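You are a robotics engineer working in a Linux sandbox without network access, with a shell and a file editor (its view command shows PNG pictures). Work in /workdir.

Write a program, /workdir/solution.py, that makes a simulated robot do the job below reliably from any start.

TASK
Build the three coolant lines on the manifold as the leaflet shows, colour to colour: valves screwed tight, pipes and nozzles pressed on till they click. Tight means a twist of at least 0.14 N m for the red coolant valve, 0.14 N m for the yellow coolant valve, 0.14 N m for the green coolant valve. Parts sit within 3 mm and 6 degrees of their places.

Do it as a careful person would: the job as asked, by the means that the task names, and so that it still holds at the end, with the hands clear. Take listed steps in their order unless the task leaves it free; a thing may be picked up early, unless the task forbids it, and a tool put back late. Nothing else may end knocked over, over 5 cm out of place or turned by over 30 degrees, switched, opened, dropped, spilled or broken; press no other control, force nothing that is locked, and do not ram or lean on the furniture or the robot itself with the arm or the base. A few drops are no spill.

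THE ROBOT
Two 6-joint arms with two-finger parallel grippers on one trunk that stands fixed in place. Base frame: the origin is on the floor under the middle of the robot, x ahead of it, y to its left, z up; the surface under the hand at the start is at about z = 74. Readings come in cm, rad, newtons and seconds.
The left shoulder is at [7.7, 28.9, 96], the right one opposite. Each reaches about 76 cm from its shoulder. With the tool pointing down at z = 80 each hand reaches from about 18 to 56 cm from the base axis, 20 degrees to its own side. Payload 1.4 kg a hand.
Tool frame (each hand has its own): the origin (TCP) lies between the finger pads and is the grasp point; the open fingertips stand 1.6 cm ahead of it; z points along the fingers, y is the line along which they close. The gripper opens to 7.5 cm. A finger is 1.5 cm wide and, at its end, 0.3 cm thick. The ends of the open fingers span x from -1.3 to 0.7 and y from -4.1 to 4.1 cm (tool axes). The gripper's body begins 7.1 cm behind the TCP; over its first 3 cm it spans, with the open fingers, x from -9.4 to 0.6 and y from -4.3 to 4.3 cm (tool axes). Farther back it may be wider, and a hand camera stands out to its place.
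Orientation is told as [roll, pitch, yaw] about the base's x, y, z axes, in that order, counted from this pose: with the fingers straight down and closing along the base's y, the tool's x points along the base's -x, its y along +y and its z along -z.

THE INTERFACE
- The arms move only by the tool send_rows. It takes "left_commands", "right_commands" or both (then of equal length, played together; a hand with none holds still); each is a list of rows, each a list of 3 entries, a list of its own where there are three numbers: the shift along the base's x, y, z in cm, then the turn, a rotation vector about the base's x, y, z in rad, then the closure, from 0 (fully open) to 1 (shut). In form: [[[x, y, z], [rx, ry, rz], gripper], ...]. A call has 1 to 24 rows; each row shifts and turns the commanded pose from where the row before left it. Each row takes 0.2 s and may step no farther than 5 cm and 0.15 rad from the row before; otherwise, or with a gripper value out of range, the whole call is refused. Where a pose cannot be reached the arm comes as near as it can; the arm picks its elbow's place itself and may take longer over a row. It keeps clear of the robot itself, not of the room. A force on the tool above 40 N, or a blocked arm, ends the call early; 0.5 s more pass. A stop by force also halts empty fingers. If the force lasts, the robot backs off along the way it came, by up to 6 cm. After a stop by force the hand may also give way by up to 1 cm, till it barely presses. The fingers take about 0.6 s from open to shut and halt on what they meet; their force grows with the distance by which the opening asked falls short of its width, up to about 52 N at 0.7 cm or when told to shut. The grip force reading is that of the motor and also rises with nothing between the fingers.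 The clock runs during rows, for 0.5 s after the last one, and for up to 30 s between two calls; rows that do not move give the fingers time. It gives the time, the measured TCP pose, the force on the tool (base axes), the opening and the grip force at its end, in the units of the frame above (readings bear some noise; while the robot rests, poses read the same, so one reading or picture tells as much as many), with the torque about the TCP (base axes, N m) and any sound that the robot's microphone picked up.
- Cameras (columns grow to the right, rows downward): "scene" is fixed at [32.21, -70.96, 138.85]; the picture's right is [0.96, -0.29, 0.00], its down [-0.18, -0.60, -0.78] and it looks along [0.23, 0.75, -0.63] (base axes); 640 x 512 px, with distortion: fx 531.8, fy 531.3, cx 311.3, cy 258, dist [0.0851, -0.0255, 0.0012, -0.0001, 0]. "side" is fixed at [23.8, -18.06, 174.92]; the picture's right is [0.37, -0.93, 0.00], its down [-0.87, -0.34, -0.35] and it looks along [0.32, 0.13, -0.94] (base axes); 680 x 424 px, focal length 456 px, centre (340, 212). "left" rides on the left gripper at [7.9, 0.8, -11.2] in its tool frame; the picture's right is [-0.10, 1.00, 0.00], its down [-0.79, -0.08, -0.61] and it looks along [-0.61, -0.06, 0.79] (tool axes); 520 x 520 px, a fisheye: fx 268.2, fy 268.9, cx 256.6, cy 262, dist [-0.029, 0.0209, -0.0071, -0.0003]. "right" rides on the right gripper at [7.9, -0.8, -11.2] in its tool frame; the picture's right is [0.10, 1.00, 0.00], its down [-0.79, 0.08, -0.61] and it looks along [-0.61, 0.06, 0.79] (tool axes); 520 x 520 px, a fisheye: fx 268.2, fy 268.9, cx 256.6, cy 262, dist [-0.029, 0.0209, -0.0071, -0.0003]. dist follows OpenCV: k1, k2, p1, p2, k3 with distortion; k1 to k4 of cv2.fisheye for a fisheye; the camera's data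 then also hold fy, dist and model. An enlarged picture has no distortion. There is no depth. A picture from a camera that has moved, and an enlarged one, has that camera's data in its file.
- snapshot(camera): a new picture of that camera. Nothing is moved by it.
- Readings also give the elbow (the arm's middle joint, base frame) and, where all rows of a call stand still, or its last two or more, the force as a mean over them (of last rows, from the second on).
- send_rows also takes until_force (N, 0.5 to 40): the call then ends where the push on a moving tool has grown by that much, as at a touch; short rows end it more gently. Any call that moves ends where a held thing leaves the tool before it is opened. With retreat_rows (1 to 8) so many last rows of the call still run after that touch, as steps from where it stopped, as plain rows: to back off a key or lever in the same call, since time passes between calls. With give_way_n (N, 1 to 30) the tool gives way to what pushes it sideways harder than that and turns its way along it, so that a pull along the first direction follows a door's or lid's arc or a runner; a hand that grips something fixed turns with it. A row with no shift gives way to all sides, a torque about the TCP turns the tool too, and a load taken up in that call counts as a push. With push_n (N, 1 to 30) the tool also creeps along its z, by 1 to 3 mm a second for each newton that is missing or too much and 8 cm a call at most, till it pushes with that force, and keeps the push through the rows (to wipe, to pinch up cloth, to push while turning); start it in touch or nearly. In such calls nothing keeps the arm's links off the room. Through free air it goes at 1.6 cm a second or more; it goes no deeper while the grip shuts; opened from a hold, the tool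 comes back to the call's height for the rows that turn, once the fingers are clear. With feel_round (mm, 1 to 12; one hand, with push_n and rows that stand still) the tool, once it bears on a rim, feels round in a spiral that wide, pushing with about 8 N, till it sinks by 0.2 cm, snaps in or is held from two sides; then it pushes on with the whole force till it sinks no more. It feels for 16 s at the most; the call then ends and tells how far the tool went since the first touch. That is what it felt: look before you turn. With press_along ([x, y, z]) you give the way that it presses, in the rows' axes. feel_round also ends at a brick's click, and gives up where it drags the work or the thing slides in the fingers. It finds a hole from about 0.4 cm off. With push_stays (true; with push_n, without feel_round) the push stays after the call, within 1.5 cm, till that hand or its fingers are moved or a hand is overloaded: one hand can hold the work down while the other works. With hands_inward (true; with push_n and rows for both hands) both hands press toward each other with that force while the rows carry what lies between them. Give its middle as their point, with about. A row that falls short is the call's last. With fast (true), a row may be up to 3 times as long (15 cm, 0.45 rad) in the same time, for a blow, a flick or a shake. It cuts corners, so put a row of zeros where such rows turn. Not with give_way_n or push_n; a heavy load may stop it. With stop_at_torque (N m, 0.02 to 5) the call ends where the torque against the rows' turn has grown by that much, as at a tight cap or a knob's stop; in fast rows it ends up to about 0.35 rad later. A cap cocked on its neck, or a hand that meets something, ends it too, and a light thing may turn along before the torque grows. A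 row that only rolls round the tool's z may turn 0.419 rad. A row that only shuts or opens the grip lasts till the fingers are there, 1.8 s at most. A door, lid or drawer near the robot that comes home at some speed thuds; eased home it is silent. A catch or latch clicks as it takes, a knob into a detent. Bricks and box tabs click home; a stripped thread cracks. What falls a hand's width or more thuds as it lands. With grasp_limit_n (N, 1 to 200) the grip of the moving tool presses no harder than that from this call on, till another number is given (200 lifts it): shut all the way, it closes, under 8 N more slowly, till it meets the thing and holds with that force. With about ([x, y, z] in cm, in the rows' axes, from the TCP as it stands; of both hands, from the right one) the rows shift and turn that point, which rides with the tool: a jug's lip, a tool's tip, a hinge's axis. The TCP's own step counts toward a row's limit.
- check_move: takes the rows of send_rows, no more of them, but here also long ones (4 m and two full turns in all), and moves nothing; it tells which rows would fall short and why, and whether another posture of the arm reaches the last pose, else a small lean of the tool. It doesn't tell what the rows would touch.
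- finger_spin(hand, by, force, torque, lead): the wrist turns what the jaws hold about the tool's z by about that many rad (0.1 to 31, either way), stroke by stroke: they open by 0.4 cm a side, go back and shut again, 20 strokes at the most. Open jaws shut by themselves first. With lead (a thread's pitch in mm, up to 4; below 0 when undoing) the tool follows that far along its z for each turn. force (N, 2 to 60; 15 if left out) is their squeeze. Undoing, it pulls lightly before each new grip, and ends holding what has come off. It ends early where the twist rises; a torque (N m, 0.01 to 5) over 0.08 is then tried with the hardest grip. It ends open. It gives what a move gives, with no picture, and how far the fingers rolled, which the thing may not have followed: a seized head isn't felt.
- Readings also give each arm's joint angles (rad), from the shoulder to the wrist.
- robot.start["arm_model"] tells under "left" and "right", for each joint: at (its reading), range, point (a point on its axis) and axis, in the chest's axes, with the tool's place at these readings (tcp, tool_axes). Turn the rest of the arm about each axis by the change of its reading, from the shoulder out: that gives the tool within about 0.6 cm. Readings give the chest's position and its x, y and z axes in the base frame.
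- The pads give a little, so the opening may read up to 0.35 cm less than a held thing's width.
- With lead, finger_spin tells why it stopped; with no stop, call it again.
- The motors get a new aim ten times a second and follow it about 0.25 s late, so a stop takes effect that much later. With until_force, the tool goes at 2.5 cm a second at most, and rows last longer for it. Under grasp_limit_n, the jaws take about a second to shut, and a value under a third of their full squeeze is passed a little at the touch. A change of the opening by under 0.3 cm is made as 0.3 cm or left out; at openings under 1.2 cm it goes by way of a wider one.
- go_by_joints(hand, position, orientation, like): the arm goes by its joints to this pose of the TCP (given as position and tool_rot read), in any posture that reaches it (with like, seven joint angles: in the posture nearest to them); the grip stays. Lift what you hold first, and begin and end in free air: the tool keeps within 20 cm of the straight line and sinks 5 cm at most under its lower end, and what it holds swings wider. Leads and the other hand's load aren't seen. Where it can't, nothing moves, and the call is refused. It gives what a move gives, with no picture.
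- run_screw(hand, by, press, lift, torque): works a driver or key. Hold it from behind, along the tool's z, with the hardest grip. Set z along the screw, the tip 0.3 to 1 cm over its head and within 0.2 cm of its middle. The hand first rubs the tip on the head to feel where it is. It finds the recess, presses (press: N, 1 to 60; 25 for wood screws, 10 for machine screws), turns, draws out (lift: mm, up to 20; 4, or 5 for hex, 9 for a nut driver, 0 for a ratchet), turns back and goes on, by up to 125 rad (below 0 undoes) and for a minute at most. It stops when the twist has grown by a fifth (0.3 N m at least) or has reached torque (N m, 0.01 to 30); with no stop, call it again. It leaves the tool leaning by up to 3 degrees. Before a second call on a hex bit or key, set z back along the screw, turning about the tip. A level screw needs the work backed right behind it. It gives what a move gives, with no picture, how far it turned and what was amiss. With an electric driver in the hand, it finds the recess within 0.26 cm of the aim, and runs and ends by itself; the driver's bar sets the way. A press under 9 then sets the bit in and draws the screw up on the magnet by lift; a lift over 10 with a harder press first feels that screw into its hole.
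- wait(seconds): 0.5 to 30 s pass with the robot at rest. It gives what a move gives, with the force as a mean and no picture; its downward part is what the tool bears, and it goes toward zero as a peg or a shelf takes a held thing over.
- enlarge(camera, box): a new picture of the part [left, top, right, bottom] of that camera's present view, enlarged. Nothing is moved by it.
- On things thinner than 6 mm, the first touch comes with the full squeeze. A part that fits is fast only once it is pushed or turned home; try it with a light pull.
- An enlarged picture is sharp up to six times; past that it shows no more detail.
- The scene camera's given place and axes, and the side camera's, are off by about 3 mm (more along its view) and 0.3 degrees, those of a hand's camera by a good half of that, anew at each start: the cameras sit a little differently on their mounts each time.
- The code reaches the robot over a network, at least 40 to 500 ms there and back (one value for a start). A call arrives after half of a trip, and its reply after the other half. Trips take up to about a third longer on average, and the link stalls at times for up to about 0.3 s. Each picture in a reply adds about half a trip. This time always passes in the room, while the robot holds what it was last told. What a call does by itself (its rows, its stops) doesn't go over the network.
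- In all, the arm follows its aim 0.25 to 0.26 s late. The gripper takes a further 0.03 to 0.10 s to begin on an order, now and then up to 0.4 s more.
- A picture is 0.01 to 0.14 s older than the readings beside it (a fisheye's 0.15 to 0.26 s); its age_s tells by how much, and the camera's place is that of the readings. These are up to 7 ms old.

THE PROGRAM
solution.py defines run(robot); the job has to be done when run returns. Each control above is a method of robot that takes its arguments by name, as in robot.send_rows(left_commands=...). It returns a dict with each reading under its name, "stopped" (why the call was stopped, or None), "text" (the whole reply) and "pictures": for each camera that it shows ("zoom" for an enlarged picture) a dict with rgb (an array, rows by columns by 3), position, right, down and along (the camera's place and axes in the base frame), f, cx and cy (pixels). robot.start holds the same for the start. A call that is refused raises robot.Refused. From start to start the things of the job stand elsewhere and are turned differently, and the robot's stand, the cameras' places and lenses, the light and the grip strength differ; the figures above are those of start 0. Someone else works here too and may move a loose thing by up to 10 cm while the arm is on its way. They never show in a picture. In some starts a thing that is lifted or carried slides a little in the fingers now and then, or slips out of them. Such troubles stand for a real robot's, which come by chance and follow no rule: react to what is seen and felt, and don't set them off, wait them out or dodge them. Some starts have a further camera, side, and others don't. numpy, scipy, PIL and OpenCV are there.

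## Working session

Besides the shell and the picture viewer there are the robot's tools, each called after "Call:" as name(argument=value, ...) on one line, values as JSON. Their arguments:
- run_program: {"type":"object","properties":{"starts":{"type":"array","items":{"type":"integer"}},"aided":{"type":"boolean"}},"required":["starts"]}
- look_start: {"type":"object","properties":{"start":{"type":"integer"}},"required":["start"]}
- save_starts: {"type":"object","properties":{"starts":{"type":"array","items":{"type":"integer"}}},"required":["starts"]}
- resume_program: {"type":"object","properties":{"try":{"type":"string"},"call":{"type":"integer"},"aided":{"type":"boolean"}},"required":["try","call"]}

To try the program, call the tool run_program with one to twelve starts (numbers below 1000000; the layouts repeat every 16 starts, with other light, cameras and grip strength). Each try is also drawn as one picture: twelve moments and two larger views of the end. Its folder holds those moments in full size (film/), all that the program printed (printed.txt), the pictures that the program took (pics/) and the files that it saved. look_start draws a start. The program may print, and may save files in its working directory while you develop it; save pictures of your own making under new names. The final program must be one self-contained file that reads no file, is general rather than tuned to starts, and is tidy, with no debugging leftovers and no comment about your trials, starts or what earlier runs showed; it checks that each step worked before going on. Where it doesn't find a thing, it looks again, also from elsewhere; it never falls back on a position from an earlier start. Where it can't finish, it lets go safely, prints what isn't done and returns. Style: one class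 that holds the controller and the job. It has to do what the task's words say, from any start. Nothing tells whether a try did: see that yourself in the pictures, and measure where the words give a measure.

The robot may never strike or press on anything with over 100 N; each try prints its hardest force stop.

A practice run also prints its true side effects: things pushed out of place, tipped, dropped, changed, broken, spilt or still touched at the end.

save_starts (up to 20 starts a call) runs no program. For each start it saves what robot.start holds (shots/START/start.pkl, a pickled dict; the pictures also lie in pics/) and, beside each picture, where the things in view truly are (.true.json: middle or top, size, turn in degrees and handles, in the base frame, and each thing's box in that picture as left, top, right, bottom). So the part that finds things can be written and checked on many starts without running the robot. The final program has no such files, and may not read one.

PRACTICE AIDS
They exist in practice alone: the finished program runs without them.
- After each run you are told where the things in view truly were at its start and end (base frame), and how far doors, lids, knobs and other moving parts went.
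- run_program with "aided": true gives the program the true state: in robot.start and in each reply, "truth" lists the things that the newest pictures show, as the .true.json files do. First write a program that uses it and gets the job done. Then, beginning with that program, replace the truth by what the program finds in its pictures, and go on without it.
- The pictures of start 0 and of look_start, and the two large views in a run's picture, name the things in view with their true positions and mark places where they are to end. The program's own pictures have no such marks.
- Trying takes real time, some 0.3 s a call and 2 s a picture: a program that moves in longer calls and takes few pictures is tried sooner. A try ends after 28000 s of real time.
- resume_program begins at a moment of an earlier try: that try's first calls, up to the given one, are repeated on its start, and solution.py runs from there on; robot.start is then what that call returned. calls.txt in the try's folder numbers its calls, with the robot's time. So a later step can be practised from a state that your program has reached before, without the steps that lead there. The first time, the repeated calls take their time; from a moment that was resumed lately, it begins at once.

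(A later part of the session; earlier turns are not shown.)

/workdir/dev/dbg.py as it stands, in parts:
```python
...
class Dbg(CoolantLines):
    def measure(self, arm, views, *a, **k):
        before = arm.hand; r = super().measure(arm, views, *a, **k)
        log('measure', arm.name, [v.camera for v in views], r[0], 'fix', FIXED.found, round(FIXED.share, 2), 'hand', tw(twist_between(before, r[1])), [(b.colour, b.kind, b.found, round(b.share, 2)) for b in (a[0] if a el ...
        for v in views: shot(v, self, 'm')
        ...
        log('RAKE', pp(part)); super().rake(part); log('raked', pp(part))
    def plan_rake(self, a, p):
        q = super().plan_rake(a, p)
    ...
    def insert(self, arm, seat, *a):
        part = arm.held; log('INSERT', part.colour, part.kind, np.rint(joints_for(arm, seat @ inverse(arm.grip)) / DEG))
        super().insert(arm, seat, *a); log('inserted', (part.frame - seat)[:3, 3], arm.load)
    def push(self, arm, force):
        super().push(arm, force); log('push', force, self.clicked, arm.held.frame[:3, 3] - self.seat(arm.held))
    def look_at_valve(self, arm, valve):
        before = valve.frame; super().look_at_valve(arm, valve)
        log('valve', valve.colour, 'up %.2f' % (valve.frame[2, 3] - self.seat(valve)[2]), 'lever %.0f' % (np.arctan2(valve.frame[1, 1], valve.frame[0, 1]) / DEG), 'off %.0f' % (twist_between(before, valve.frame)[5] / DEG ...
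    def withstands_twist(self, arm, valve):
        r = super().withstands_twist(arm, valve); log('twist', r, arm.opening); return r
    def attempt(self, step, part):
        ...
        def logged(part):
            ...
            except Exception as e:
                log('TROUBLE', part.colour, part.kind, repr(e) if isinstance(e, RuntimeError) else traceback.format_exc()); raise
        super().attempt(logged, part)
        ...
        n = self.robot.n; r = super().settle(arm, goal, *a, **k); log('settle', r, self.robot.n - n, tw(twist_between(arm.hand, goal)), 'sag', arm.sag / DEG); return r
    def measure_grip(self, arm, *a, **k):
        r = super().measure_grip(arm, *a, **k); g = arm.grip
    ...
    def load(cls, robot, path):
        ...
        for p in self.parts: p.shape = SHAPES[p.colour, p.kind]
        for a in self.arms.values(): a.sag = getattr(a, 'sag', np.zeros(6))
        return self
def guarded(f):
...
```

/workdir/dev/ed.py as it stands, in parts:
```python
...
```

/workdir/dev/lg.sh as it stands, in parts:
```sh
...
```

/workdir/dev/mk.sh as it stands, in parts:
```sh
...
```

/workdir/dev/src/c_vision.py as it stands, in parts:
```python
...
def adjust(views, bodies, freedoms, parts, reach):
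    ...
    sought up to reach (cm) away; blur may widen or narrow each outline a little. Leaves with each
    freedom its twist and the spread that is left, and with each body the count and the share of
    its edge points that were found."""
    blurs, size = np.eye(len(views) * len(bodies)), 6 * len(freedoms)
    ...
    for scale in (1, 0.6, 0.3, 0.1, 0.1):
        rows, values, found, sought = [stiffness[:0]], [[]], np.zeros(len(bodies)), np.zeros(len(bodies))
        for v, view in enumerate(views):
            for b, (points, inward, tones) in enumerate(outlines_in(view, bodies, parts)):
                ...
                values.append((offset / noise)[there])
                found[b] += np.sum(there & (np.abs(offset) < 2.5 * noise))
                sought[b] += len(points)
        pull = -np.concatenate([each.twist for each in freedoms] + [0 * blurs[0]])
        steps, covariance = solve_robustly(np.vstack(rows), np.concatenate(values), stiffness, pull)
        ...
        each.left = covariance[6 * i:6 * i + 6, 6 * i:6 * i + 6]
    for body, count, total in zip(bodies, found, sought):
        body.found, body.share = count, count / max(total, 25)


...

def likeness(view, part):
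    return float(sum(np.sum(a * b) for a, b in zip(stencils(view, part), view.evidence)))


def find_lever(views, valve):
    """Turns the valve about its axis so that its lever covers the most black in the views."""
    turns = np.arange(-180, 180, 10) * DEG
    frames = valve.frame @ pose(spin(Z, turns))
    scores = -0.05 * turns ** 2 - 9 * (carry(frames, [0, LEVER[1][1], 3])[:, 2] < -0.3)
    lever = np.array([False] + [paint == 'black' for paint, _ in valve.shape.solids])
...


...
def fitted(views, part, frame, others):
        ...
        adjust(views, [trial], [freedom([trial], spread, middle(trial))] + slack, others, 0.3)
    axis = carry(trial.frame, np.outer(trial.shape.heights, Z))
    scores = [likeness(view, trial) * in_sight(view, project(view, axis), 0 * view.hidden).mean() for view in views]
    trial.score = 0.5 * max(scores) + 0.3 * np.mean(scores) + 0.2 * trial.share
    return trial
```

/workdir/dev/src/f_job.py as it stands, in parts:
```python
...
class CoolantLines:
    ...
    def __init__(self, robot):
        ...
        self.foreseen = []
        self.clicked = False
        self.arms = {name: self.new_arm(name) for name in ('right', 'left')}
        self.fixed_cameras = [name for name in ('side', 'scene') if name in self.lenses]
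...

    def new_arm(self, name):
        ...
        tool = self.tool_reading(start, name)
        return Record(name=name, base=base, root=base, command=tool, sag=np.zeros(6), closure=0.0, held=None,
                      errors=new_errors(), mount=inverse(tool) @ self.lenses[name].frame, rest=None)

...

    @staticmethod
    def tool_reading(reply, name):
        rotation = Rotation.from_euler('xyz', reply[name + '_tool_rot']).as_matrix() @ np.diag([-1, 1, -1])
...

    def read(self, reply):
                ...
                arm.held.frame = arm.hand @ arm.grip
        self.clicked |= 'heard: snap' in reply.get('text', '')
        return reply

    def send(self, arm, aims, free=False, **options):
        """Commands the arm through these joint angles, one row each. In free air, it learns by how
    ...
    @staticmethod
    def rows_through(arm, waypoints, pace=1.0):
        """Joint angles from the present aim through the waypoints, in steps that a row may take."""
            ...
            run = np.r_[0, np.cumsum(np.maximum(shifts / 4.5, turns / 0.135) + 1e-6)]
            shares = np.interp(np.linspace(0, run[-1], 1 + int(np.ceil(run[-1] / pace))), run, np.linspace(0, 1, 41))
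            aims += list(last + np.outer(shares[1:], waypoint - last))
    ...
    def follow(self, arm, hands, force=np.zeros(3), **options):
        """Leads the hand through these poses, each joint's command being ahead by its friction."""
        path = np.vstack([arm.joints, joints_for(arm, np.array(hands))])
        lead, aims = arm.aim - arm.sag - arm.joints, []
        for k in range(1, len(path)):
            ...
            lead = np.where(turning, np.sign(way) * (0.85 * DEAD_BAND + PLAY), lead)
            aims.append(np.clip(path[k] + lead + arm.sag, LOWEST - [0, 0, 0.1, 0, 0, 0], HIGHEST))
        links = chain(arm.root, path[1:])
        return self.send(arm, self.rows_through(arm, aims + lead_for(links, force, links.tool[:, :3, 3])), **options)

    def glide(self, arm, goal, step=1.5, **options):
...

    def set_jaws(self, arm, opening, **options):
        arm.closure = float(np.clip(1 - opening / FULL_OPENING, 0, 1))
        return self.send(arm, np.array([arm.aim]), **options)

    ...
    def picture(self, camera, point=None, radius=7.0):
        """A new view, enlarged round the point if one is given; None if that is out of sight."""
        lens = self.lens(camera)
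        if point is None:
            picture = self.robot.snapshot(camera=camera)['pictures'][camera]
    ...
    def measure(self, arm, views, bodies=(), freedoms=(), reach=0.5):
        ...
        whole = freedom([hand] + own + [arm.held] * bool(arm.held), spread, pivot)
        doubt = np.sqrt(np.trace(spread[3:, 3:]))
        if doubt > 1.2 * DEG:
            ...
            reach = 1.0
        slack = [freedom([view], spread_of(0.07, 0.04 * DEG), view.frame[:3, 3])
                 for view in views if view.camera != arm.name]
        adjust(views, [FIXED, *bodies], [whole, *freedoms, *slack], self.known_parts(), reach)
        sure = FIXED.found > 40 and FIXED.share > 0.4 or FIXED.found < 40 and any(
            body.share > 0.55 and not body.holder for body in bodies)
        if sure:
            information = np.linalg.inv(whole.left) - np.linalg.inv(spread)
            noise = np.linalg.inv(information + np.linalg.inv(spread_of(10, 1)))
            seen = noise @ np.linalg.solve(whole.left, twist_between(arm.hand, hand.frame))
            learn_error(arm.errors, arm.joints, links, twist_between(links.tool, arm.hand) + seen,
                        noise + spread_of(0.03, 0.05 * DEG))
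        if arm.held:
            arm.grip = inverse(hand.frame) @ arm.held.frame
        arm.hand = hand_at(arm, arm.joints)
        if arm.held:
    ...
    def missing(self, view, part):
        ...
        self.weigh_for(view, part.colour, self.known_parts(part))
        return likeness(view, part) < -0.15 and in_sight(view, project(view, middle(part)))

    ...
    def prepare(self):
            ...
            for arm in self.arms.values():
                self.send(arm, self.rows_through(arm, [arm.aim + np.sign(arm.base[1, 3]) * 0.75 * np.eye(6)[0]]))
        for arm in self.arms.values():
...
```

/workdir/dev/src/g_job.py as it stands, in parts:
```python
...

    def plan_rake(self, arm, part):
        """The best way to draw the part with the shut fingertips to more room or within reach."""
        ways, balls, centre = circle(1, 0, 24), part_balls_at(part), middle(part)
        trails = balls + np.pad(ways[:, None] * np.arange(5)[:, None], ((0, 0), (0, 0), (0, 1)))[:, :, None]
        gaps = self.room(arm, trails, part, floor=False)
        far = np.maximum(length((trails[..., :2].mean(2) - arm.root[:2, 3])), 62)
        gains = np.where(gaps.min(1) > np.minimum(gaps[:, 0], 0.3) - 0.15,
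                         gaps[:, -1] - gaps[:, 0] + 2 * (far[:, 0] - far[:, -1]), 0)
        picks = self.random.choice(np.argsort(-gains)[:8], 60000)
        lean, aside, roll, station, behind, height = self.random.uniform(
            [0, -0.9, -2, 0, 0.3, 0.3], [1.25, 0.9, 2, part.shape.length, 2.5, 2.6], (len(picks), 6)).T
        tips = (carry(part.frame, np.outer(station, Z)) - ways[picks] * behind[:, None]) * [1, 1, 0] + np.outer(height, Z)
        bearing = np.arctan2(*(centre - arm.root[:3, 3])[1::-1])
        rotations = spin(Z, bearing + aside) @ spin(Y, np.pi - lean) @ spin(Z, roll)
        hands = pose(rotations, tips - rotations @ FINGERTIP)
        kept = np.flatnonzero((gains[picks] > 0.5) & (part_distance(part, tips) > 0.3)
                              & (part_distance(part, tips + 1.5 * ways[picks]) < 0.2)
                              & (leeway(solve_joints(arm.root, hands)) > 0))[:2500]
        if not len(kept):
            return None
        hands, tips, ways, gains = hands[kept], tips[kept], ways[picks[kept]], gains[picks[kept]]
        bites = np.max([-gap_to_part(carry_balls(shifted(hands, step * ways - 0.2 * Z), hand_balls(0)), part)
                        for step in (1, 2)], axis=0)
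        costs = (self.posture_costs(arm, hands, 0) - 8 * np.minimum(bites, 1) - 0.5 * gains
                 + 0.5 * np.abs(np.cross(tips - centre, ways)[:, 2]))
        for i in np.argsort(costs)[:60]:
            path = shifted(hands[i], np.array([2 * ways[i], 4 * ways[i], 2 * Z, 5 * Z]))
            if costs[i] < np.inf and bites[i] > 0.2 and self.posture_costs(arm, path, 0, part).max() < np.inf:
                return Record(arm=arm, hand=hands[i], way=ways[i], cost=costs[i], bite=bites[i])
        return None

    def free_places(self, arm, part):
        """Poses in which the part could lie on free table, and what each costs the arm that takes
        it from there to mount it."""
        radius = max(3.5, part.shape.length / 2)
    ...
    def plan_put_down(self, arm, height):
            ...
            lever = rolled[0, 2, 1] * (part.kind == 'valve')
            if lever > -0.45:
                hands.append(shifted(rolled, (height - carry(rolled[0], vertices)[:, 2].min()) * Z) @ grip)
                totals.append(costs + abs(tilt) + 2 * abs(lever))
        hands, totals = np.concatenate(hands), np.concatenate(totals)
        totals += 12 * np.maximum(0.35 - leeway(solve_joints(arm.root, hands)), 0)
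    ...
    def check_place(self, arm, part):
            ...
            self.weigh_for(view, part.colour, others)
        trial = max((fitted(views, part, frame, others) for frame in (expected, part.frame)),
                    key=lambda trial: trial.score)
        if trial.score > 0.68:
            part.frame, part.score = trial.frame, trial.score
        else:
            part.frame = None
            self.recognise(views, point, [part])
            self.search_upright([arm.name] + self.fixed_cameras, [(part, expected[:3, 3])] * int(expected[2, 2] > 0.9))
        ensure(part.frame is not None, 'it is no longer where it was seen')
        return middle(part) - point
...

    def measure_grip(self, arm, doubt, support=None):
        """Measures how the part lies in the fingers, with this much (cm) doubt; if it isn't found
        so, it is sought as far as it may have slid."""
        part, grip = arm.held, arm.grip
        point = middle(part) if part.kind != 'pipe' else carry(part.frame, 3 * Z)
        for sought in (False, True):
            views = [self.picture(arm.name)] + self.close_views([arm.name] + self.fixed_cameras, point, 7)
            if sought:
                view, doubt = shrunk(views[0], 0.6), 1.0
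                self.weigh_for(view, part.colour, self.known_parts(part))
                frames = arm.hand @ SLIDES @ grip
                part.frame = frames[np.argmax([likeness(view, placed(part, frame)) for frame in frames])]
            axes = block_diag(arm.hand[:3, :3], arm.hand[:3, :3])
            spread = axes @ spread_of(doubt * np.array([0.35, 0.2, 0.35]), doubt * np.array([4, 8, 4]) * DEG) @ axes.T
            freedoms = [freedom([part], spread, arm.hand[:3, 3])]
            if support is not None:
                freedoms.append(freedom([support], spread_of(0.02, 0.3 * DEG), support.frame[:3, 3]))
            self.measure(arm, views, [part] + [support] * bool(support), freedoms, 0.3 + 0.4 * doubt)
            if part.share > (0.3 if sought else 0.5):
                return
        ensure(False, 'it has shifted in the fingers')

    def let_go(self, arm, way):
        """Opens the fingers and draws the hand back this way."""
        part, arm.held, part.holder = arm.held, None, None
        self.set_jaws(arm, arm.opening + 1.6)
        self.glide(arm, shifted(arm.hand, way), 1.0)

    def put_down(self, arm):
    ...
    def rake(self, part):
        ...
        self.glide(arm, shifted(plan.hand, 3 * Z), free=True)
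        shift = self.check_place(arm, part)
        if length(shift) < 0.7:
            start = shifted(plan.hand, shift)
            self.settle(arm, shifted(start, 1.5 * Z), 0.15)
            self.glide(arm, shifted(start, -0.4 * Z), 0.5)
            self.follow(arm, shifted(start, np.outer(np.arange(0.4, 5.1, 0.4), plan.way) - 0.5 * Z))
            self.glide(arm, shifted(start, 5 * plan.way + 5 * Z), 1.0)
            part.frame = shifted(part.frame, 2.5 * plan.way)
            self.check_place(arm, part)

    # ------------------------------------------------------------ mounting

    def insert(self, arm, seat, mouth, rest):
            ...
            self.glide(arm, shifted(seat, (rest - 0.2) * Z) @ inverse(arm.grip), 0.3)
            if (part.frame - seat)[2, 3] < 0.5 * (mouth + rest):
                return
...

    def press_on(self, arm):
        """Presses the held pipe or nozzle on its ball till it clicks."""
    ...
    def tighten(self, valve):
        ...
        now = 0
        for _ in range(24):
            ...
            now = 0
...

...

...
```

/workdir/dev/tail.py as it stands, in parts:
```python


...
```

View /workdir/dev/a.png

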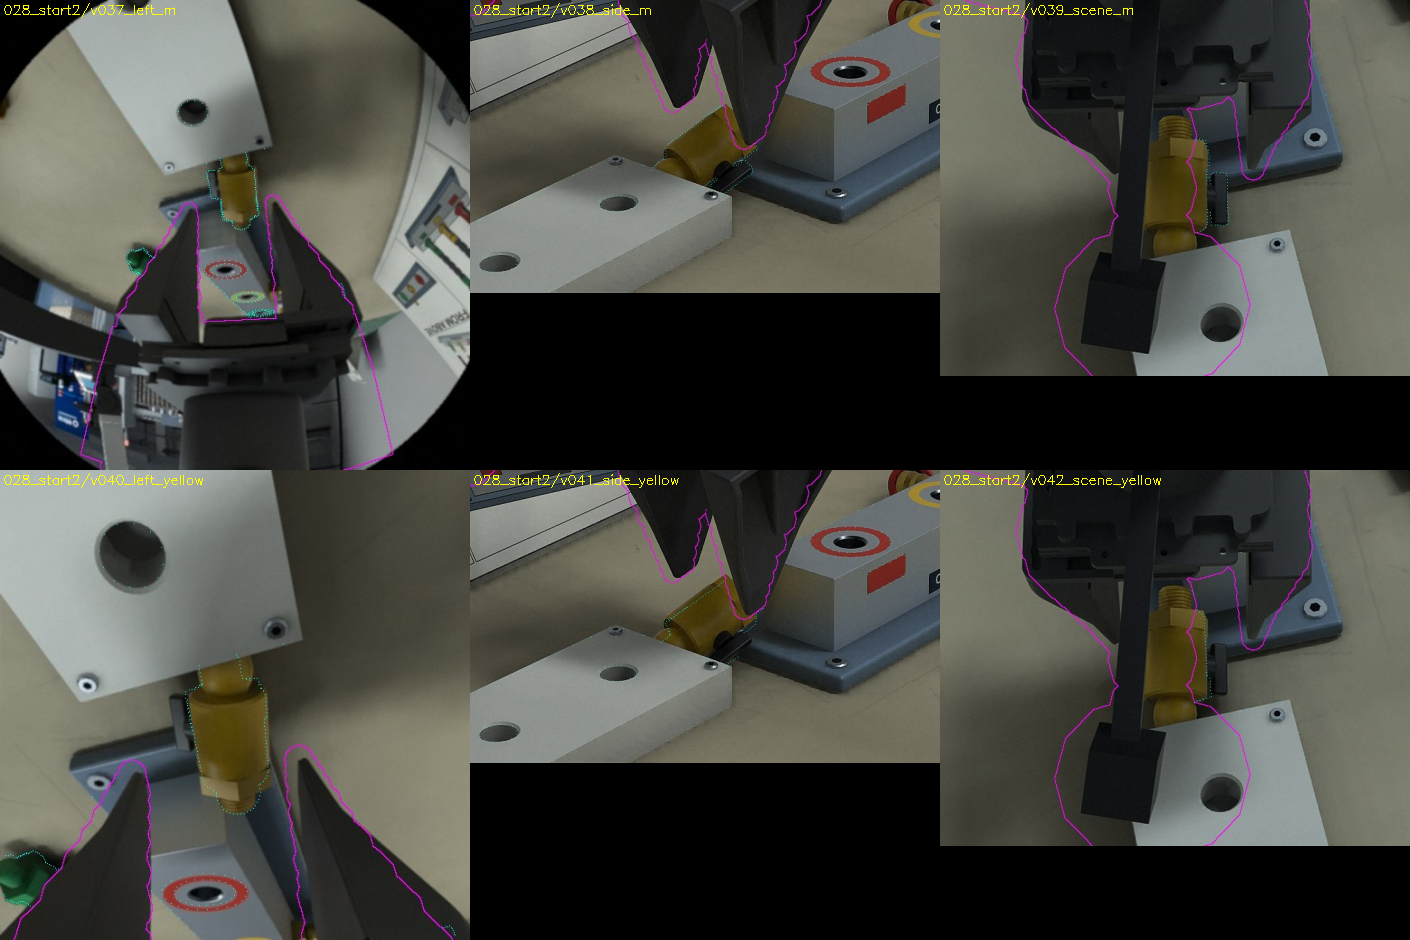

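```bash
cd /workdir/dev; for s in 7 3 9 13; do echo == $s; W=150 ./lg.sh 028_start$s | grep -i "rake\|TROUBLE" | sed 's/ sc .*//; s/RuntimeError//' | head -19; done
```

```text
== 7
 111.8 TROUBLE red valve ('the fingers missed it')
 152.0 RAKE yellow valve [28.68 31.04 1.66] head -104 slope 1
 152.0 rake plan left cost -5.1 bite 0.57 way [-0.5 0.87] tip [0.26 -4.22 2.24] lean 59 [-7. 77. 54. -14. -9. -83.]
 169.2 raked yellow valve [29.62 31.7 1.26] head -101 slope -4
 169.2 RAKE yellow valve [29.62 31.7 1.26] head -101 slope -4
 169.2 rake plan left cost -1.4 bite 0.24 way [-0.71 -0.71] tip [0.77 2.83 2.56] lean 70 [-8. 82. 50. -25. -9. 54.]
 201.5 raked yellow valve [29.67 30.87 1.79] head -107 slope 1
 201.5 RAKE yellow valve [29.67 30.87 1.79] head -107 slope 1
 201.5 TROUBLE yellow valve ('no hand can get at it')
 244.6 TROUBLE red pipe ('it slipped out of the fingers')
 360.3 TROUBLE red valve ('it slipped out of the fingers')
 364.5 RAKE yellow valve [29.67 30.87 1.79] head -107 slope 1
 364.5 rake plan left cost -5.5 bite 0.75 way [-0.5 0.87] tip [0.31 -3.92 2.35] lean 68 [-7. 80. 51. -21. 21. 69.]
 396.9 raked yellow valve [30.63 30.94 1.65] head -116 slope -3
 396.9 RAKE yellow valve [30.63 30.94 1.65] head -116 slope -3
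 396.9 rake plan left cost -3.0 bite 0.51 way [-0.5 0.87] tip [-0.05 -2.76 2.53] lean 62 [-8. 81. 49. -14. 12. 92.]
 410.2 raked yellow valve [30.03 31.44 1.57] head -116 slope -3
 410.2 RAKE yellow valve [30.03 31.44 1.57] head -116 slope -3
 410.2 rake plan left cost -2.8 bite 0.43 way [-0.71 0.71] tip [-0.26 -3.24 2.19] lean 68 [-9. 79. 54. -24. 8. 57.]
== 3
 137.7 RAKE green valve [28.38 28.09 1.46] head -131 slope 1
 137.7 rake plan right cost -2.4 bite 0.43 way [-0.87 0.5 ] tip [0.71 -2.18 2.31] lean 62 [2. 79. 49. -3. 30. -37.]
 150.9 TROUBLE green valve ('it is no longer where it was seen')
 321.4 RAKE green valve [28.38 28.09 1.46] head -131 slope 1
 321.4 rake plan right cost -4.0 bite 0.59 way [-0.87 0.5 ] tip [1.27 -1.85 2.53] lean 63 [2. 85. 34. 6. 35. -37.]
 337.2 TROUBLE green valve ('it is no longer where it was seen')
 353.1 RAKE green valve [28.37 28.09 1.48] head -130 slope 1
 353.1 rake plan right cost -0.8 bite 0.26 way [-0.87 0.5 ] tip [-0.49 -2.68 2.35] lean 63 [3. 79. 46. 2. 38. -23.]
 390.2 raked green valve [28.36 28.03 1.39] head -130 slope 0
 390.2 RAKE green valve [28.36 28.03 1.39] head -130 slope 0
 390.2 TROUBLE green valve ('no hand can get at it')
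 434.4 TROUBLE red valve ('it can not be mounted with this grip')
 449.7 RAKE green valve [28.36 28.03 1.39] head -130 slope 0
 449.7 TROUBLE green valve ('no hand can get at it')
 707.2 TROUBLE red valve ('it slipped out of the fingers')
== 9
 389.8 RAKE green nozzle [28.48 26.67 1.34] head -113 slope 6
 389.8 rake plan left cost -6.6 bite 0.85 way [-0.5 0.87] tip [0.58 -3.12 2.32] lean 60 [-12. 88. 35. -2. 11. 99.]
 426.9 raked green nozzle [28.21 29.27 1.6 ] head -119 slope 5
 426.9 RAKE green nozzle [28.21 29.27 1.6 ] head -119 slope 5
 426.9 rake plan left cost -5.4 bite 0.91 way [-0.71 -0.71] tip [1.86 2.39 2.44] lean 63 [-2. 91. 26. 1. -2. -67.]
 460.1 raked green nozzle [26.58 25.89 1.53] head -100 slope 4
 460.1 RAKE green nozzle [26.58 25.89 1.53] head -100 slope 4
 460.1 rake plan left cost -8.9 bite 0.91 way [-0.5 0.87] tip [0.68 -3.19 2.23] lean 66 [-16. 83. 45. -14. -2. 65.]
 494.0 raked green nozzle [26.5 28.3 1.56] head -118 slope 5
 494.0 RAKE green nozzle [26.5 28.3 1.56] head -118 slope 5
 494.0 rake plan left cost -8.3 bite 0.91 way [-0.71 -0.71] tip [2.12 2.77 2.25] lean 72 [3. 92. 37. -18. 19. -85.]
 524.9 raked green nozzle [25.59 25.15 1.55] head -84 slope 5
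 524.9 RAKE green nozzle [25.59 25.15 1.55] head -84 slope 5
 524.9 rake plan left cost -8.3 bite 0.87 way [-0.5 0.87] tip [1.35 -3.19 2.36] lean 59 [-17. 84. 43. -5. -5. 95.]
 554.6 raked green nozzle [25.59 28.07 1.49] head -108 slope 4
 554.6 RAKE green nozzle [25.59 28.07 1.49] head -108 slope 4
 554.6 rake plan left cost -8.2 bite 1.23 way [-0.71 -0.71] tip [1.92 2.45 1.82] lean 61 [2. 87. 41. -7. 17. -92.]
 590.1 raked green nozzle [24.76 25.41 1.53] head -64 slope 4
 590.1 RAKE green nozzle [24.76 25.41 1.53] head -64 slope 4
== 13
 142.0 RAKE yellow valve [27.78 29.34 1.26] head 86 slope -1
 142.0 rake plan left cost -6.8 bite 0.75 way [-0.71 -0.71] tip [1.62 3.75 1.52] lean 68 [-1. 87. 44. -18. -1. -77.]
 174.2 raked yellow valve [27.61 27.51 1.48] head 112 slope -0
 174.2 RAKE yellow valve [27.61 27.51 1.48] head 112 slope -0
 174.2 rake plan left cost -5.6 bite 0.59 way [-0.97 -0.26] tip [2.11 0.59 2.58] lean 59 [-6. 87. 33. 1. -9. -97.]
 209.7 raked yellow valve [23.58 26.51 1.43] head 113 slope -0
 231.2 TROUBLE yellow valve ('it can not be gripped as it lies')
 283.1 RAKE yellow valve [23.61 26.52 1.21] head 113 slope -0
 283.1 rake plan left cost -8.6 bite 0.91 way [-0.97 -0.26] tip [1.61 0.99 2.1 ] lean 64 [-0. 82. 43. 4. 47. 86.]
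 319.7 raked yellow valve [18.78 25.2 1.42] head 115 slope -0
 319.7 RAKE yellow valve [18.78 25.2 1.42] head 115 slope -0
 319.7 rake plan left cost -8.5 bite 1.11 way [-0.97 -0.26] tip [2.04 1.15 1.95] lean 49 [1. 79. 44. 15. 26. -71.]
 354.7 raked yellow valve [16.9 23.38 1.35] head 172 slope -4
 470.3 TROUBLE red valve ('it does not stand in its port')
1028.4 TROUBLE red valve ('it does not stand in its port')
1112.1 TROUBLE red valve ('it does not stand in its port')
1254.4 TROUBLE red valve ('it is stuck above its seat')
1290.8 TROUBLE red valve Traceback (most recent call last):
```

```bash
cd /workdir/dev; cat > /tmp/p3.py <<'EOF'
import sys; sys.path.insert(0,'/workdir/dev')
from ed import *
# sending, resync, stillness
sub('f_job.py',"command=tool, sag=np.zeros(6), closure=0.0, held=None,","command=tool, adrift=False, sag=np.zeros(6), closure=0.0, held=None,")
sub('f_job.py',"        self.clicked = False\n","        self.clicked = self.moving = False\n")
between('f_job.py','    def send(self','    @staticmethod\n    def rows_through','''    def send(self, arm, waypoints, free=False, **options):
        """Commands the arm through these joint angles. In free air, it learns by how much the joints
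        stay behind beyond their friction. Tells whether the rows ran to their end."""
        aims, self.moving = self.rows_through(arm, waypoints), True
        for first in range(0, len(aims), 24):
            command, expected, rows = arm.command, arm.motors, []
            for aim in aims[first:first + 24]:
                step = twist_between(command, chain(arm.base, aim).tool)
                step /= max(1, length(step[:3]) / 4.9, length(step[3:]) / 0.148)
                step = np.round(step / ROW_GRAIN) * ROW_GRAIN
                command = moved(command, step)
                expected = np.clip(expected, aim - arm.sag - DEAD_BAND, aim - arm.sag + DEAD_BAND)
                rows.append([step[:3].tolist(), step[3:].tolist(), arm.closure])
            reply = self.robot.send_rows(**{arm.name + '_commands': rows}, **options)
            reading, arm.command = self.tool_reading(reply, arm.name), command
            if reply['stopped'] or 'out of reach' in reply['text']:
                arm.command, arm.adrift = reading, True
            elif free:
                arm.sag = arm.sag + 0.8 * (expected - solve_joints(arm.base, reading))
            self.read(reply)
            if arm.held and (arm.opening < 0.3 or 'left the tool' in str(reply['stopped'])):
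                arm.held.frame = arm.held.holder = arm.held = None
                ensure(False, 'it slipped out of the fingers')
            if reply['stopped']:
                return False
        return True

    def anchor(self, arm):
        """After a call that was cut short, sets the commanded pose to a known one again."""
        if arm.adrift:
            reply = self.robot.wait(seconds=0.5)
            with suppress(self.robot.Refused):
                place, attitude, joints = (reply[f'{arm.name}_{key}'] for key in ('position', 'tool_rot', 'joint angles'))
                arm.command = self.tool_reading(reply, arm.name)
                reply = self.robot.go_by_joints(hand=arm.name, position=place, orientation=attitude, like=joints)
                arm.adrift, arm.sag = False, np.zeros(6)
            self.read(reply)

''')
sub('f_job.py',"def rows_through(arm, waypoints, pace=1.0):","def rows_through(arm, waypoints):")
sub('f_job.py',"1 + int(np.ceil(run[-1] / pace))","1 + int(np.ceil(run[-1]))")
sub('f_job.py',"""        for _ in range(2):
            route = self.route(arm, goal)
            if route is None:
                return False
            if not self.send(arm, self.rows_through(arm, route + arm.sag), free=True)['stopped']:
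""","""        for _ in range(2):
            self.anchor(arm)
            route = self.route(arm, goal)
            if route is None:
                return False
            if self.send(arm, route + arm.sag, free=True):
""")
sub('f_job.py',"""        path = np.vstack([arm.joints, joints_for(arm, np.array(hands))])
""","""        if options.get('free'):
            self.anchor(arm)
        path = np.vstack([arm.joints, joints_for(arm, np.array(hands))])
""")
sub('f_job.py',"""            aims.append(np.clip(path[k] + lead + arm.sag, LOWEST - [0, 0, 0.1, 0, 0, 0], HIGHEST))
        links = chain(arm.root, path[1:])
        return self.send(arm, self.rows_through(arm, aims + lead_for(links, force, links.tool[:, :3, 3])), **options)
""","""            aims.append(path[k] + lead + arm.sag)
        links = chain(arm.root, path[1:])
        aims = aims + lead_for(links, force, links.tool[:, :3, 3])
        return self.send(arm, np.clip(aims, LOWEST - [0, 0, 0.1, 0, 0, 0], HIGHEST), **options)
""")
sub('f_job.py',"""    def set_jaws(self, arm, opening, **options):
        arm.closure = float(np.clip(1 - opening / FULL_OPENING, 0, 1))
        return self.send(arm, np.array([arm.aim]), **options)""","""    def set_jaws(self, arm, opening):
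        arm.closure = float(np.clip(1 - opening / FULL_OPENING, 0, 1))
        self.send(arm, [arm.aim])""")
sub('f_job.py',"""        lens = self.lens(camera)
        if point is None:""","""        if self.moving:
            self.read(self.robot.wait(seconds=0.5))
        self.moving, lens = False, self.lens(camera)
        if point is None:""")
sub('f_job.py',"self.send(arm, self.rows_through(arm, [arm.aim + np.sign(arm.base[1, 3]) * 0.75 * np.eye(6)[0]]))","self.send(arm, [arm.aim + np.sign(arm.base[1, 3]) * 0.75 * np.eye(6)[0]])")
sub('f_job.py',"""                self.clicked |= 'heard: snap' in reply.get('text', '')
        return reply"""[8:],"""        self.clicked |= 'heard: snap' in reply.get('text', '')""")
between('g_job.py','    def push(self','    def press_on(','''    def push(self, arm, force):
        """Pushes the held part down with this force for a moment."""
        lead = lead_for(chain(arm.root, arm.joints), -force * Z, arm.held.frame[:3, 3])
        self.send(arm, arm.aim + np.outer([0.3, 0.55, 0.8, 1, 1, 1, 0.5, 0, 0], lead))

''')
sub('g_job.py',"stopped = self.follow(arm, hands[first + 1:], stop_at_torque=TWIST)['stopped']","stopped = not self.follow(arm, hands[first + 1:], stop_at_torque=TWIST)")
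sub('g_job.py',"bool(stopped) and","stopped and")
sub('g_job.py',"""            self.follow(arm, hands[np.linspace(now, first, abs(now - first) // 2 + 2).astype(int)])
            self.glide(arm, hands[first])
            self.set_jaws(arm, 0)
""","""            self.follow(arm, hands[np.linspace(0, first, first // 2 + 2).astype(int)])
            self.settle(arm, hands[first], 0.2)
            self.set_jaws(arm, 0)
            ensure(1.2 < arm.opening < 3.6, 'the fingers missed it')
""")
sub('g_job.py',"""        now = 0
        for _ in range(24):""","""        for _ in range(24):""")
sub('g_job.py',"""            self.follow(arm, hands[np.linspace(now, 0, now // 2 + 2).astype(int)])
            now = 0
""","""            self.follow(arm, hands[np.linspace(now, 0, now // 2 + 2).astype(int)], free=True)
""")
sub('g_job.py',"if (part.frame - seat)[2, 3] < 0.5 * (mouth + rest):","if (part.frame - seat)[2, 3] < mouth - 0.25:")
# measuring: a second go with a rough turn
sub('c_vision.py',"""        rows, values, found, sought = [stiffness[:0]], [[]], np.zeros(len(bodies)), np.zeros(len(bodies))
""","""        rows, values, (found, sought) = [stiffness[:0]], [[]], np.zeros((2, len(views), len(bodies)))
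""")
sub('c_vision.py',"""                found[b] += np.sum(there & (np.abs(offset) < 2.5 * noise))
                sought[b] += len(points)
""","""                found[v, b], sought[v, b] = np.sum(there & (np.abs(offset) < 2.5 * noise)), len(points)
""")
sub('c_vision.py',"""    for body, count, total in zip(bodies, found, sought):
        body.found, body.share = count, count / max(total, 25)
""","""    for things, axis in ((bodies, 0), (views, 1)):
        for thing, count, total in zip(things, found.sum(axis), sought.sum(axis)):
            thing.found, thing.share = count, count / max(total, 25)
""")
sub('c_vision.py',"""and with each body the count and the share of
    its edge points that were found.""","""and with each body and view the count and the
    share of its edge points that were found.""")
between('f_job.py',"        doubt = np.sqrt(np.trace","        if sure:","""        slack = [freedom([view], spread_of(0.07, 0.04 * DEG), view.frame[:3, 3])
                 for view in views if view.camera != arm.name]
        doubt = np.sqrt(np.trace(spread[3:, 3:]))
        for rough in (doubt > 1.2 * DEG, True):
            if rough:
                twist = np.r_[0, 0, 0, rough_turn(own[0], self.known_parts(), np.clip(3 * doubt, 0.06, 0.16))]
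                for thing in whole.things:
                    thing.frame = moved(thing.frame, twist, own[0].frame[:3, 3])
            adjust(views, [FIXED, *bodies], [whole, *freedoms, *slack], self.known_parts(), 1.0 if rough else reach)
            if rough or own[0].share > 0.35 or FIXED.share > 0.6:
                break
        sure = own[0].share > 0.35 and (FIXED.found > 25 and FIXED.share > 0.4
                                        or any(body.share > 0.55 and not body.holder for body in bodies))
""")
# scores that allow for hidden stretches
between('c_vision.py','def likeness','def find_lever','''def likeness(view, part):
    """How like the part the view is, from -1 to 1, and the share of the part that it can tell of."""
    weights, axis = stencils(view, part), carry(part.frame, np.outer(part.shape.heights, Z))
    inside = in_sight(view, project(view, axis), 0 * view.hidden).mean()
    return inside * np.array([sum(np.sum(a * b) for a, b in zip(weights, view.evidence)),
                              sum(np.abs(a[view.unknown == 0]).sum() for a in weights)])


''')
between('c_vision.py',"    axis = carry(trial.frame, np.outer(trial.shape.heights, Z))","    return trial","""    scores, shares = np.transpose([likeness(view, trial) for view in views])
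    trial.score = (0.5 * np.max(scores / np.maximum(shares, 0.8)) + 0.3 * scores.sum() / max(shares.sum(), 0.8)
                   + 0.2 * trial.share)
""")
sub('f_job.py',"return likeness(view, part) < -0.15 and in_sight","return likeness(view, part)[0] < -0.15 and in_sight")
between('g_job.py',"        trial = max((fitted(views, part, frame, others) for frame in (expected","        ensure(part.frame is not None, 'it is no longer","""        trial = max((fitted(views, part, frame, others) for frame in (expected, part.frame)),
                    key=lambda trial: trial.score)
        part.frame, part.score = None, 0.55
        if trial.score < 0.68 and trial.share < 0.7:
            self.recognise(views, point, [part])
            self.search_upright([arm.name] + self.fixed_cameras, [(part, expected[:3, 3])] * int(expected[2, 2] > 0.9))
        if trial.score > part.score - 0.05 or part.frame is None and trial.share > 0.6:
            part.frame, part.score = trial.frame, trial.score
""")
between('g_job.py','    def measure_grip(','    def let_go(','''    def measure_grip(self, arm, doubt, support=None):
        """Measures how the part lies in the fingers, with this much (cm) doubt; if it isn't found
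        so, it is sought as far as it may have slid."""
        part, results = arm.held, []
        point = middle(part) if part.kind != 'pipe' else carry(part.frame, 3 * Z)
        for sought in (False, True):
            views = [self.picture(arm.name)] + self.close_views([arm.name] + self.fixed_cameras, point, 7)
            if sought:
                frames, scores, doubt = arm.hand @ SLIDES @ arm.grip, -0.03 * length((SLIDES - np.eye(4)).reshape(-1, 16)), 1
                for view in views[:1] + [view for view in views if view.camera != arm.name]:
                    view = shrunk(view, min(1, 10 / pixels_per_cm(view, point)))
                    self.weigh_for(view, part.colour, self.known_parts(part))
                    scores += [likeness(view, placed(part, frame))[0] for frame in frames]
                part.frame = frames[scores.argmax()]
            axes = block_diag(arm.hand[:3, :3], arm.hand[:3, :3])
            spread = axes @ spread_of(doubt * np.array([0.35, 0.2, 0.35]), doubt * np.array([4, 8, 4]) * DEG) @ axes.T
            freedoms = [freedom([part], spread, arm.hand[:3, 3])]
            if support is not None:
                freedoms.append(freedom([support], spread_of(0.02, 0.3 * DEG), support.frame[:3, 3]))
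            self.measure(arm, views, [part] + [support] * bool(support), freedoms, 0.3 + 0.4 * doubt)
            results.append((part.share, arm.grip))
            if part.share > 0.48:
                break
        share, arm.grip = max(results, key=lambda result: result[0])
        part.frame = arm.hand @ arm.grip
        ensure(share > 0.28, 'it has shifted in the fingers')

''')
sub('g_job.py',"""            if lever > -0.45:
                hands.append(shifted(rolled, (height - carry(rolled[0], vertices)[:, 2].min()) * Z) @ grip)
                totals.append(costs + abs(tilt) + 2 * abs(lever))
""","""            hands.append(shifted(rolled, (height - carry(rolled[0], vertices)[:, 2].min()) * Z) @ grip)
            totals.append(costs + abs(tilt) + 2 * abs(lever) + 3 * (lever < -0.45))
""")
# rake
between('g_job.py','    def plan_rake(','    def free_places(','''    def plan_rake(self, arm, part):
        """The best way to draw the part with the shut fingers to more room or within reach."""
        ways, centre = circle(1, 0, 24), middle(part)
        trails = part_balls_at(part) + np.pad(ways[:, None] * np.arange(5)[:, None], ((0, 0), (0, 0), (0, 1)))[:, :, None]
        gaps = self.room(arm, trails, part, floor=False)
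        far = np.maximum(length((trails[..., :2].mean(2) - arm.root[:2, 3])), 58)
        gains = np.where(gaps.min(1) > np.minimum(gaps[:, 0], 0.3) - 0.15,
                         gaps[:, -1] - gaps[:, 0] + 2 * (far[:, 0] - far[:, -1]), 0)
        picks = self.random.choice(np.argsort(-gains)[:7], 30000)
        lean, aside, roll, behind, beside = self.random.uniform(
            [0, -0.9, -2, 0.5, -3], [1.3, 0.9, 2, 2 + part.shape.length / 2, 3], (len(picks), 5)).T
        tips = centre - ways[picks] * behind[:, None] + np.cross(Z, ways[picks]) * beside[:, None]
        bearing = np.arctan2(*(centre - arm.root[:3, 3])[1::-1])
        rotations = spin(Z, bearing + aside) @ spin(Y, np.pi - lean) @ spin(Z, roll)
        hands = pose(rotations, tips + 3 * Z - rotations @ FINGERTIP)
        kept = np.flatnonzero((gains[picks] > 0.5) & (leeway(solve_joints(arm.root, shifted(hands, -3 * Z))) > 0))[:2000]
        if not len(kept):
            return None
        hands, ways, gains = hands[kept], ways[picks[kept]], gains[picks[kept]]
        for _ in range(6):
            balls = carry_balls(hands, hand_balls(0))
            hands[:, 2, 3] -= np.minimum(gap_to_part(balls, part), np.min(balls[..., 2] - balls[..., 3], 1) - 0.3)
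        balls = carry_balls(shifted(hands, 1.5 * ways), hand_balls(0))
        depths = balls[..., 3] - part_distance(part, balls[..., :3].reshape(-1, 3)).reshape(len(balls), -1)
        bites, touch = depths.max(1), balls[np.arange(len(balls)), depths.argmax(1), :3]
        costs = (self.posture_costs(arm, hands, 0, part) - 8 * np.minimum(bites, 0.8) - 0.6 * gains
                 + 1.2 * np.abs(np.cross(touch - centre, ways)[:, 2]))
        for i in np.argsort(costs)[:60]:
            path = shifted(hands[i], np.array([2 * ways[i], 4 * ways[i], 2 * Z, 5 * Z]))
            if costs[i] < np.inf and bites[i] > 0.15 and self.posture_costs(arm, path, 0, part).max() < np.inf:
                return Record(arm=arm, hand=hands[i], way=ways[i], cost=costs[i], bite=bites[i])
        return None

''')
between('g_job.py',"        shift = self.check_place(arm, part)\n        if length(shift) < 0.7","    # ------------------------------------------------------------ mounting","""        shift = self.check_place(arm, part)
        if length(shift) < 1:
            start = shifted(plan.hand, shift)
            self.settle(arm, shifted(start, 1.2 * Z), 0.2)
            self.glide(arm, start, 0.4)
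            self.follow(arm, shifted(start, np.outer(np.r_[0, 0, 0:5.1:0.4], plan.way)), force=-1.5 * Z)
            self.glide(arm, shifted(start, 5 * plan.way + 5 * Z), 1.0)
            part.frame = shifted(part.frame, 3 * plan.way)
            self.check_place(arm, part)

""")
sub('g_job.py',"""            for part in self.parts * 3:
                if not part.handy:""","""            for part in sorted(self.parts, key=self.remoteness) * 3:
                if not part.handy:""")
sub('g_job.py',"""    def relocate(self, part):""","""    def remoteness(self, part):
        return np.inf if part.frame is None else min(length(middle(part) - arm.root[:3, 3]) for arm in self.arms.values())

    def relocate(self, part):""")
sub('dbg.py',"a.sag = getattr(a, 'sag', np.zeros(6))\n","a.sag = getattr(a, 'sag', np.zeros(6)); a.adrift = True\n        self.moving = True\n")
sub('dbg.py',"'fix', FIXED.found, round(FIXED.share, 2),","'fix', FIXED.found, round(FIXED.share, 2), 'own %.2f' % views[0].share,")
sub('dbg.py',"""        super().insert(arm, seat, *a); log(""","""        self.seat_now = seat; super().insert(arm, seat, *a); log(""")
sub('dbg.py',"""    def push(self, arm, force):""","""    def glide(self, arm, goal, step=1.5, **k):
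        r = super().glide(arm, goal, step, **k)
        if step == 0.3 and arm.held: log('down', (arm.held.frame - self.seat_now)[:3, 3], arm.load[:3])
        return r
    def push(self, arm, force):""")
EOF
python3 /tmp/p3.py; grep -n "stopped\|rows_through" src/*.py; cat > t15.py <<'EOF'
from t13 import *
for s,c,k in [(1,'red','nozzle'),(10,'red','nozzle'),(15,'red','nozzle'),(3,'green','valve'),(4,'red','valve'),(7,'yellow','valve'),(8,'green','valve'),(9,'green','nozzle'),(12,'yellow','valve'),(13,'yellow','valve')]:
    job=layout(s); p=job.part(c,k); t=time.time()
    if job.remoteness(p)>62:
        for o in job.parts:
            if o is not p and job.remoteness(o)>58: o.frame=None
    print(s,pp(p)[:-8],'r %.1f'%min(length((middle(p)-a.root[:3,3])[:2]) for a in job.arms.values()),pl(job.plan_moving_pick(p),p))
    for a in job.arms.values(): q=job.plan_rake(a,p)
EOF
python3 t15.py
```

```text
src/f_job.py:53:        aims, self.moving = self.rows_through(arm, waypoints), True
src/f_job.py:65:            if reply['stopped'] or 'out of reach' in reply['text']:
src/f_job.py:70:            if arm.held and (arm.opening < 0.3 or 'left the tool' in str(reply['stopped'])):
src/f_job.py:73:            if reply['stopped']:
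src/f_job.py:89:    def rows_through(arm, waypoints):
src/g_job.py:383:            stopped = not self.follow(arm, hands[first + 1:], stop_at_torque=TWIST)
src/g_job.py:386:            valve.mounted = stopped and self.withstands_twist(arm, valve)
1 red nozzle [-1.94 33.75  0.84] head 78 slope -13 r 42.2 None
   0.0 rake plan right cost -11.0 bite 0.78 way [-0.26 -0.97] tip [-0.07  0.69  1.88] lean 64 [ 59.  76.  62. -23.   6. -67.]
   0.0 rake plan left cost -5.3 bite 0.58 way [-0.71 -0.71] tip [0.2  0.53 1.58] lean 2 [  1.  44.  92.  38.   1. -73.]
10 red nozzle [-2.   30.4   0.82] head -78 slope -14 r 43.6 None
   0.0 rake plan right cost -6.2 bite 0.47 way [-0.71 -0.71] tip [0.45 2.96 2.3 ] lean 49 [51. 77. 43. 10.  5. 65.]
   0.0 rake plan left cost -6.7 bite 0.81 way [-0.26  0.97] tip [ 0.15 -0.88  1.77] lean 33 [  4.  39. 118.  -0.  22. -75.]
15 red nozzle [ 7.26 20.65  0.87] head -102 slope -14 r 54.7 None
   0.0 rake plan right cost -8.6 bite 0.79 way [-0. -1.] tip [0.08 2.95 1.91] lean 51 [42. 80. 38. 17. 17. 50.]
   0.0 rake plan left cost -6.8 bite 0.82 way [0.5  0.87] tip [-0.   -0.74  1.66] lean 49 [-13.  45. 107. -16.  31.  68.]
3 green valve [28.38 28.08  1.56] head -131 slope 1 r 68.0 right cost 9.5 open 3.2 w 2.3 foot [-3.79  0.    4.23] slant -50 lean 51 q [  2.  80.  39.  17.  25. -28.]
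   0.0 rake plan right cost -4.1 bite 0.39 way [-0.97  0.26] tip [ 0.64 -1.34  2.6 ] lean 60 [  3.  84.  35.  10.  33. -27.]
4 red valve [21.59 25.51  1.21] head -73 slope 1 r 68.3 None
   0.0 rake plan left cost -10.5 bite 0.77 way [-0.97  0.26] tip [ 3.15 -0.71  1.15] lean 54 [-10.  80.  43.   8.  32.  92.]
7 yellow valve [28.89 31.15  1.35] head -103 slope 1 r 73.8 None
   0.0 rake plan left cost -7.6 bite 0.36 way [-1.  0.] tip [ 1.96 -0.35  2.42] lean 67 [ -8.  82.  50. -23.   5.  83.]
8 green valve [25.5  24.01  1.3 ] head -102 slope 1 r 71.1 None
   0.0 rake plan left cost -9.3 bite 0.59 way [-1.  0.] tip [2.09 0.19 2.17] lean 59 [ -8.  83.  40.  -1.  -4. -61.]
9 green nozzle [28.48 26.67  1.34] head -113 slope 6 r 73.4 None
   0.0 rake plan left cost -8.2 bite 0.83 way [-0.5   0.87] tip [ 0.78 -3.    1.65] lean 70 [-13.  91.  40. -21.   5.  93.]
12 yellow valve [26.06 20.98  1.49] head -10 slope 0 r 72.3 None
   0.0 rake plan left cost -8.8 bite 0.71 way [-0.87 -0.5 ] tip [2.2  1.44 1.95] lean 69 [-13.  88.  40. -15.   8.  63.]
13 yellow valve [27.4 29.3  1.2] head -94 slope 0 r 70.7 None
   0.0 rake plan left cost -8.2 bite 0.64 way [-0.97  0.26] tip [ 2.14 -0.65  1.82] lean 57 [-7. 90. 27.  7. 16. 89.]
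```

```bash
cd /workdir/dev; cat > x24.py <<'EOF'
class V(Dbg):
    def mount(self, part): pass
@guarded
def run(robot):
    MAX_TROUBLES[0] = 6
    import builtins; p = builtins.print
    globals()['print'] = lambda *a, **k: None if str(a[0]).startswith('Not done') else p(*a, **k)
    job = V(robot); job.build(); log('END cpu', time.process_time()); print('unhandy', [(p.colour, p.kind) for p in job.parts if not p.handy])
EOF
./mk.sh x24.py
```

```text
(no output)
```

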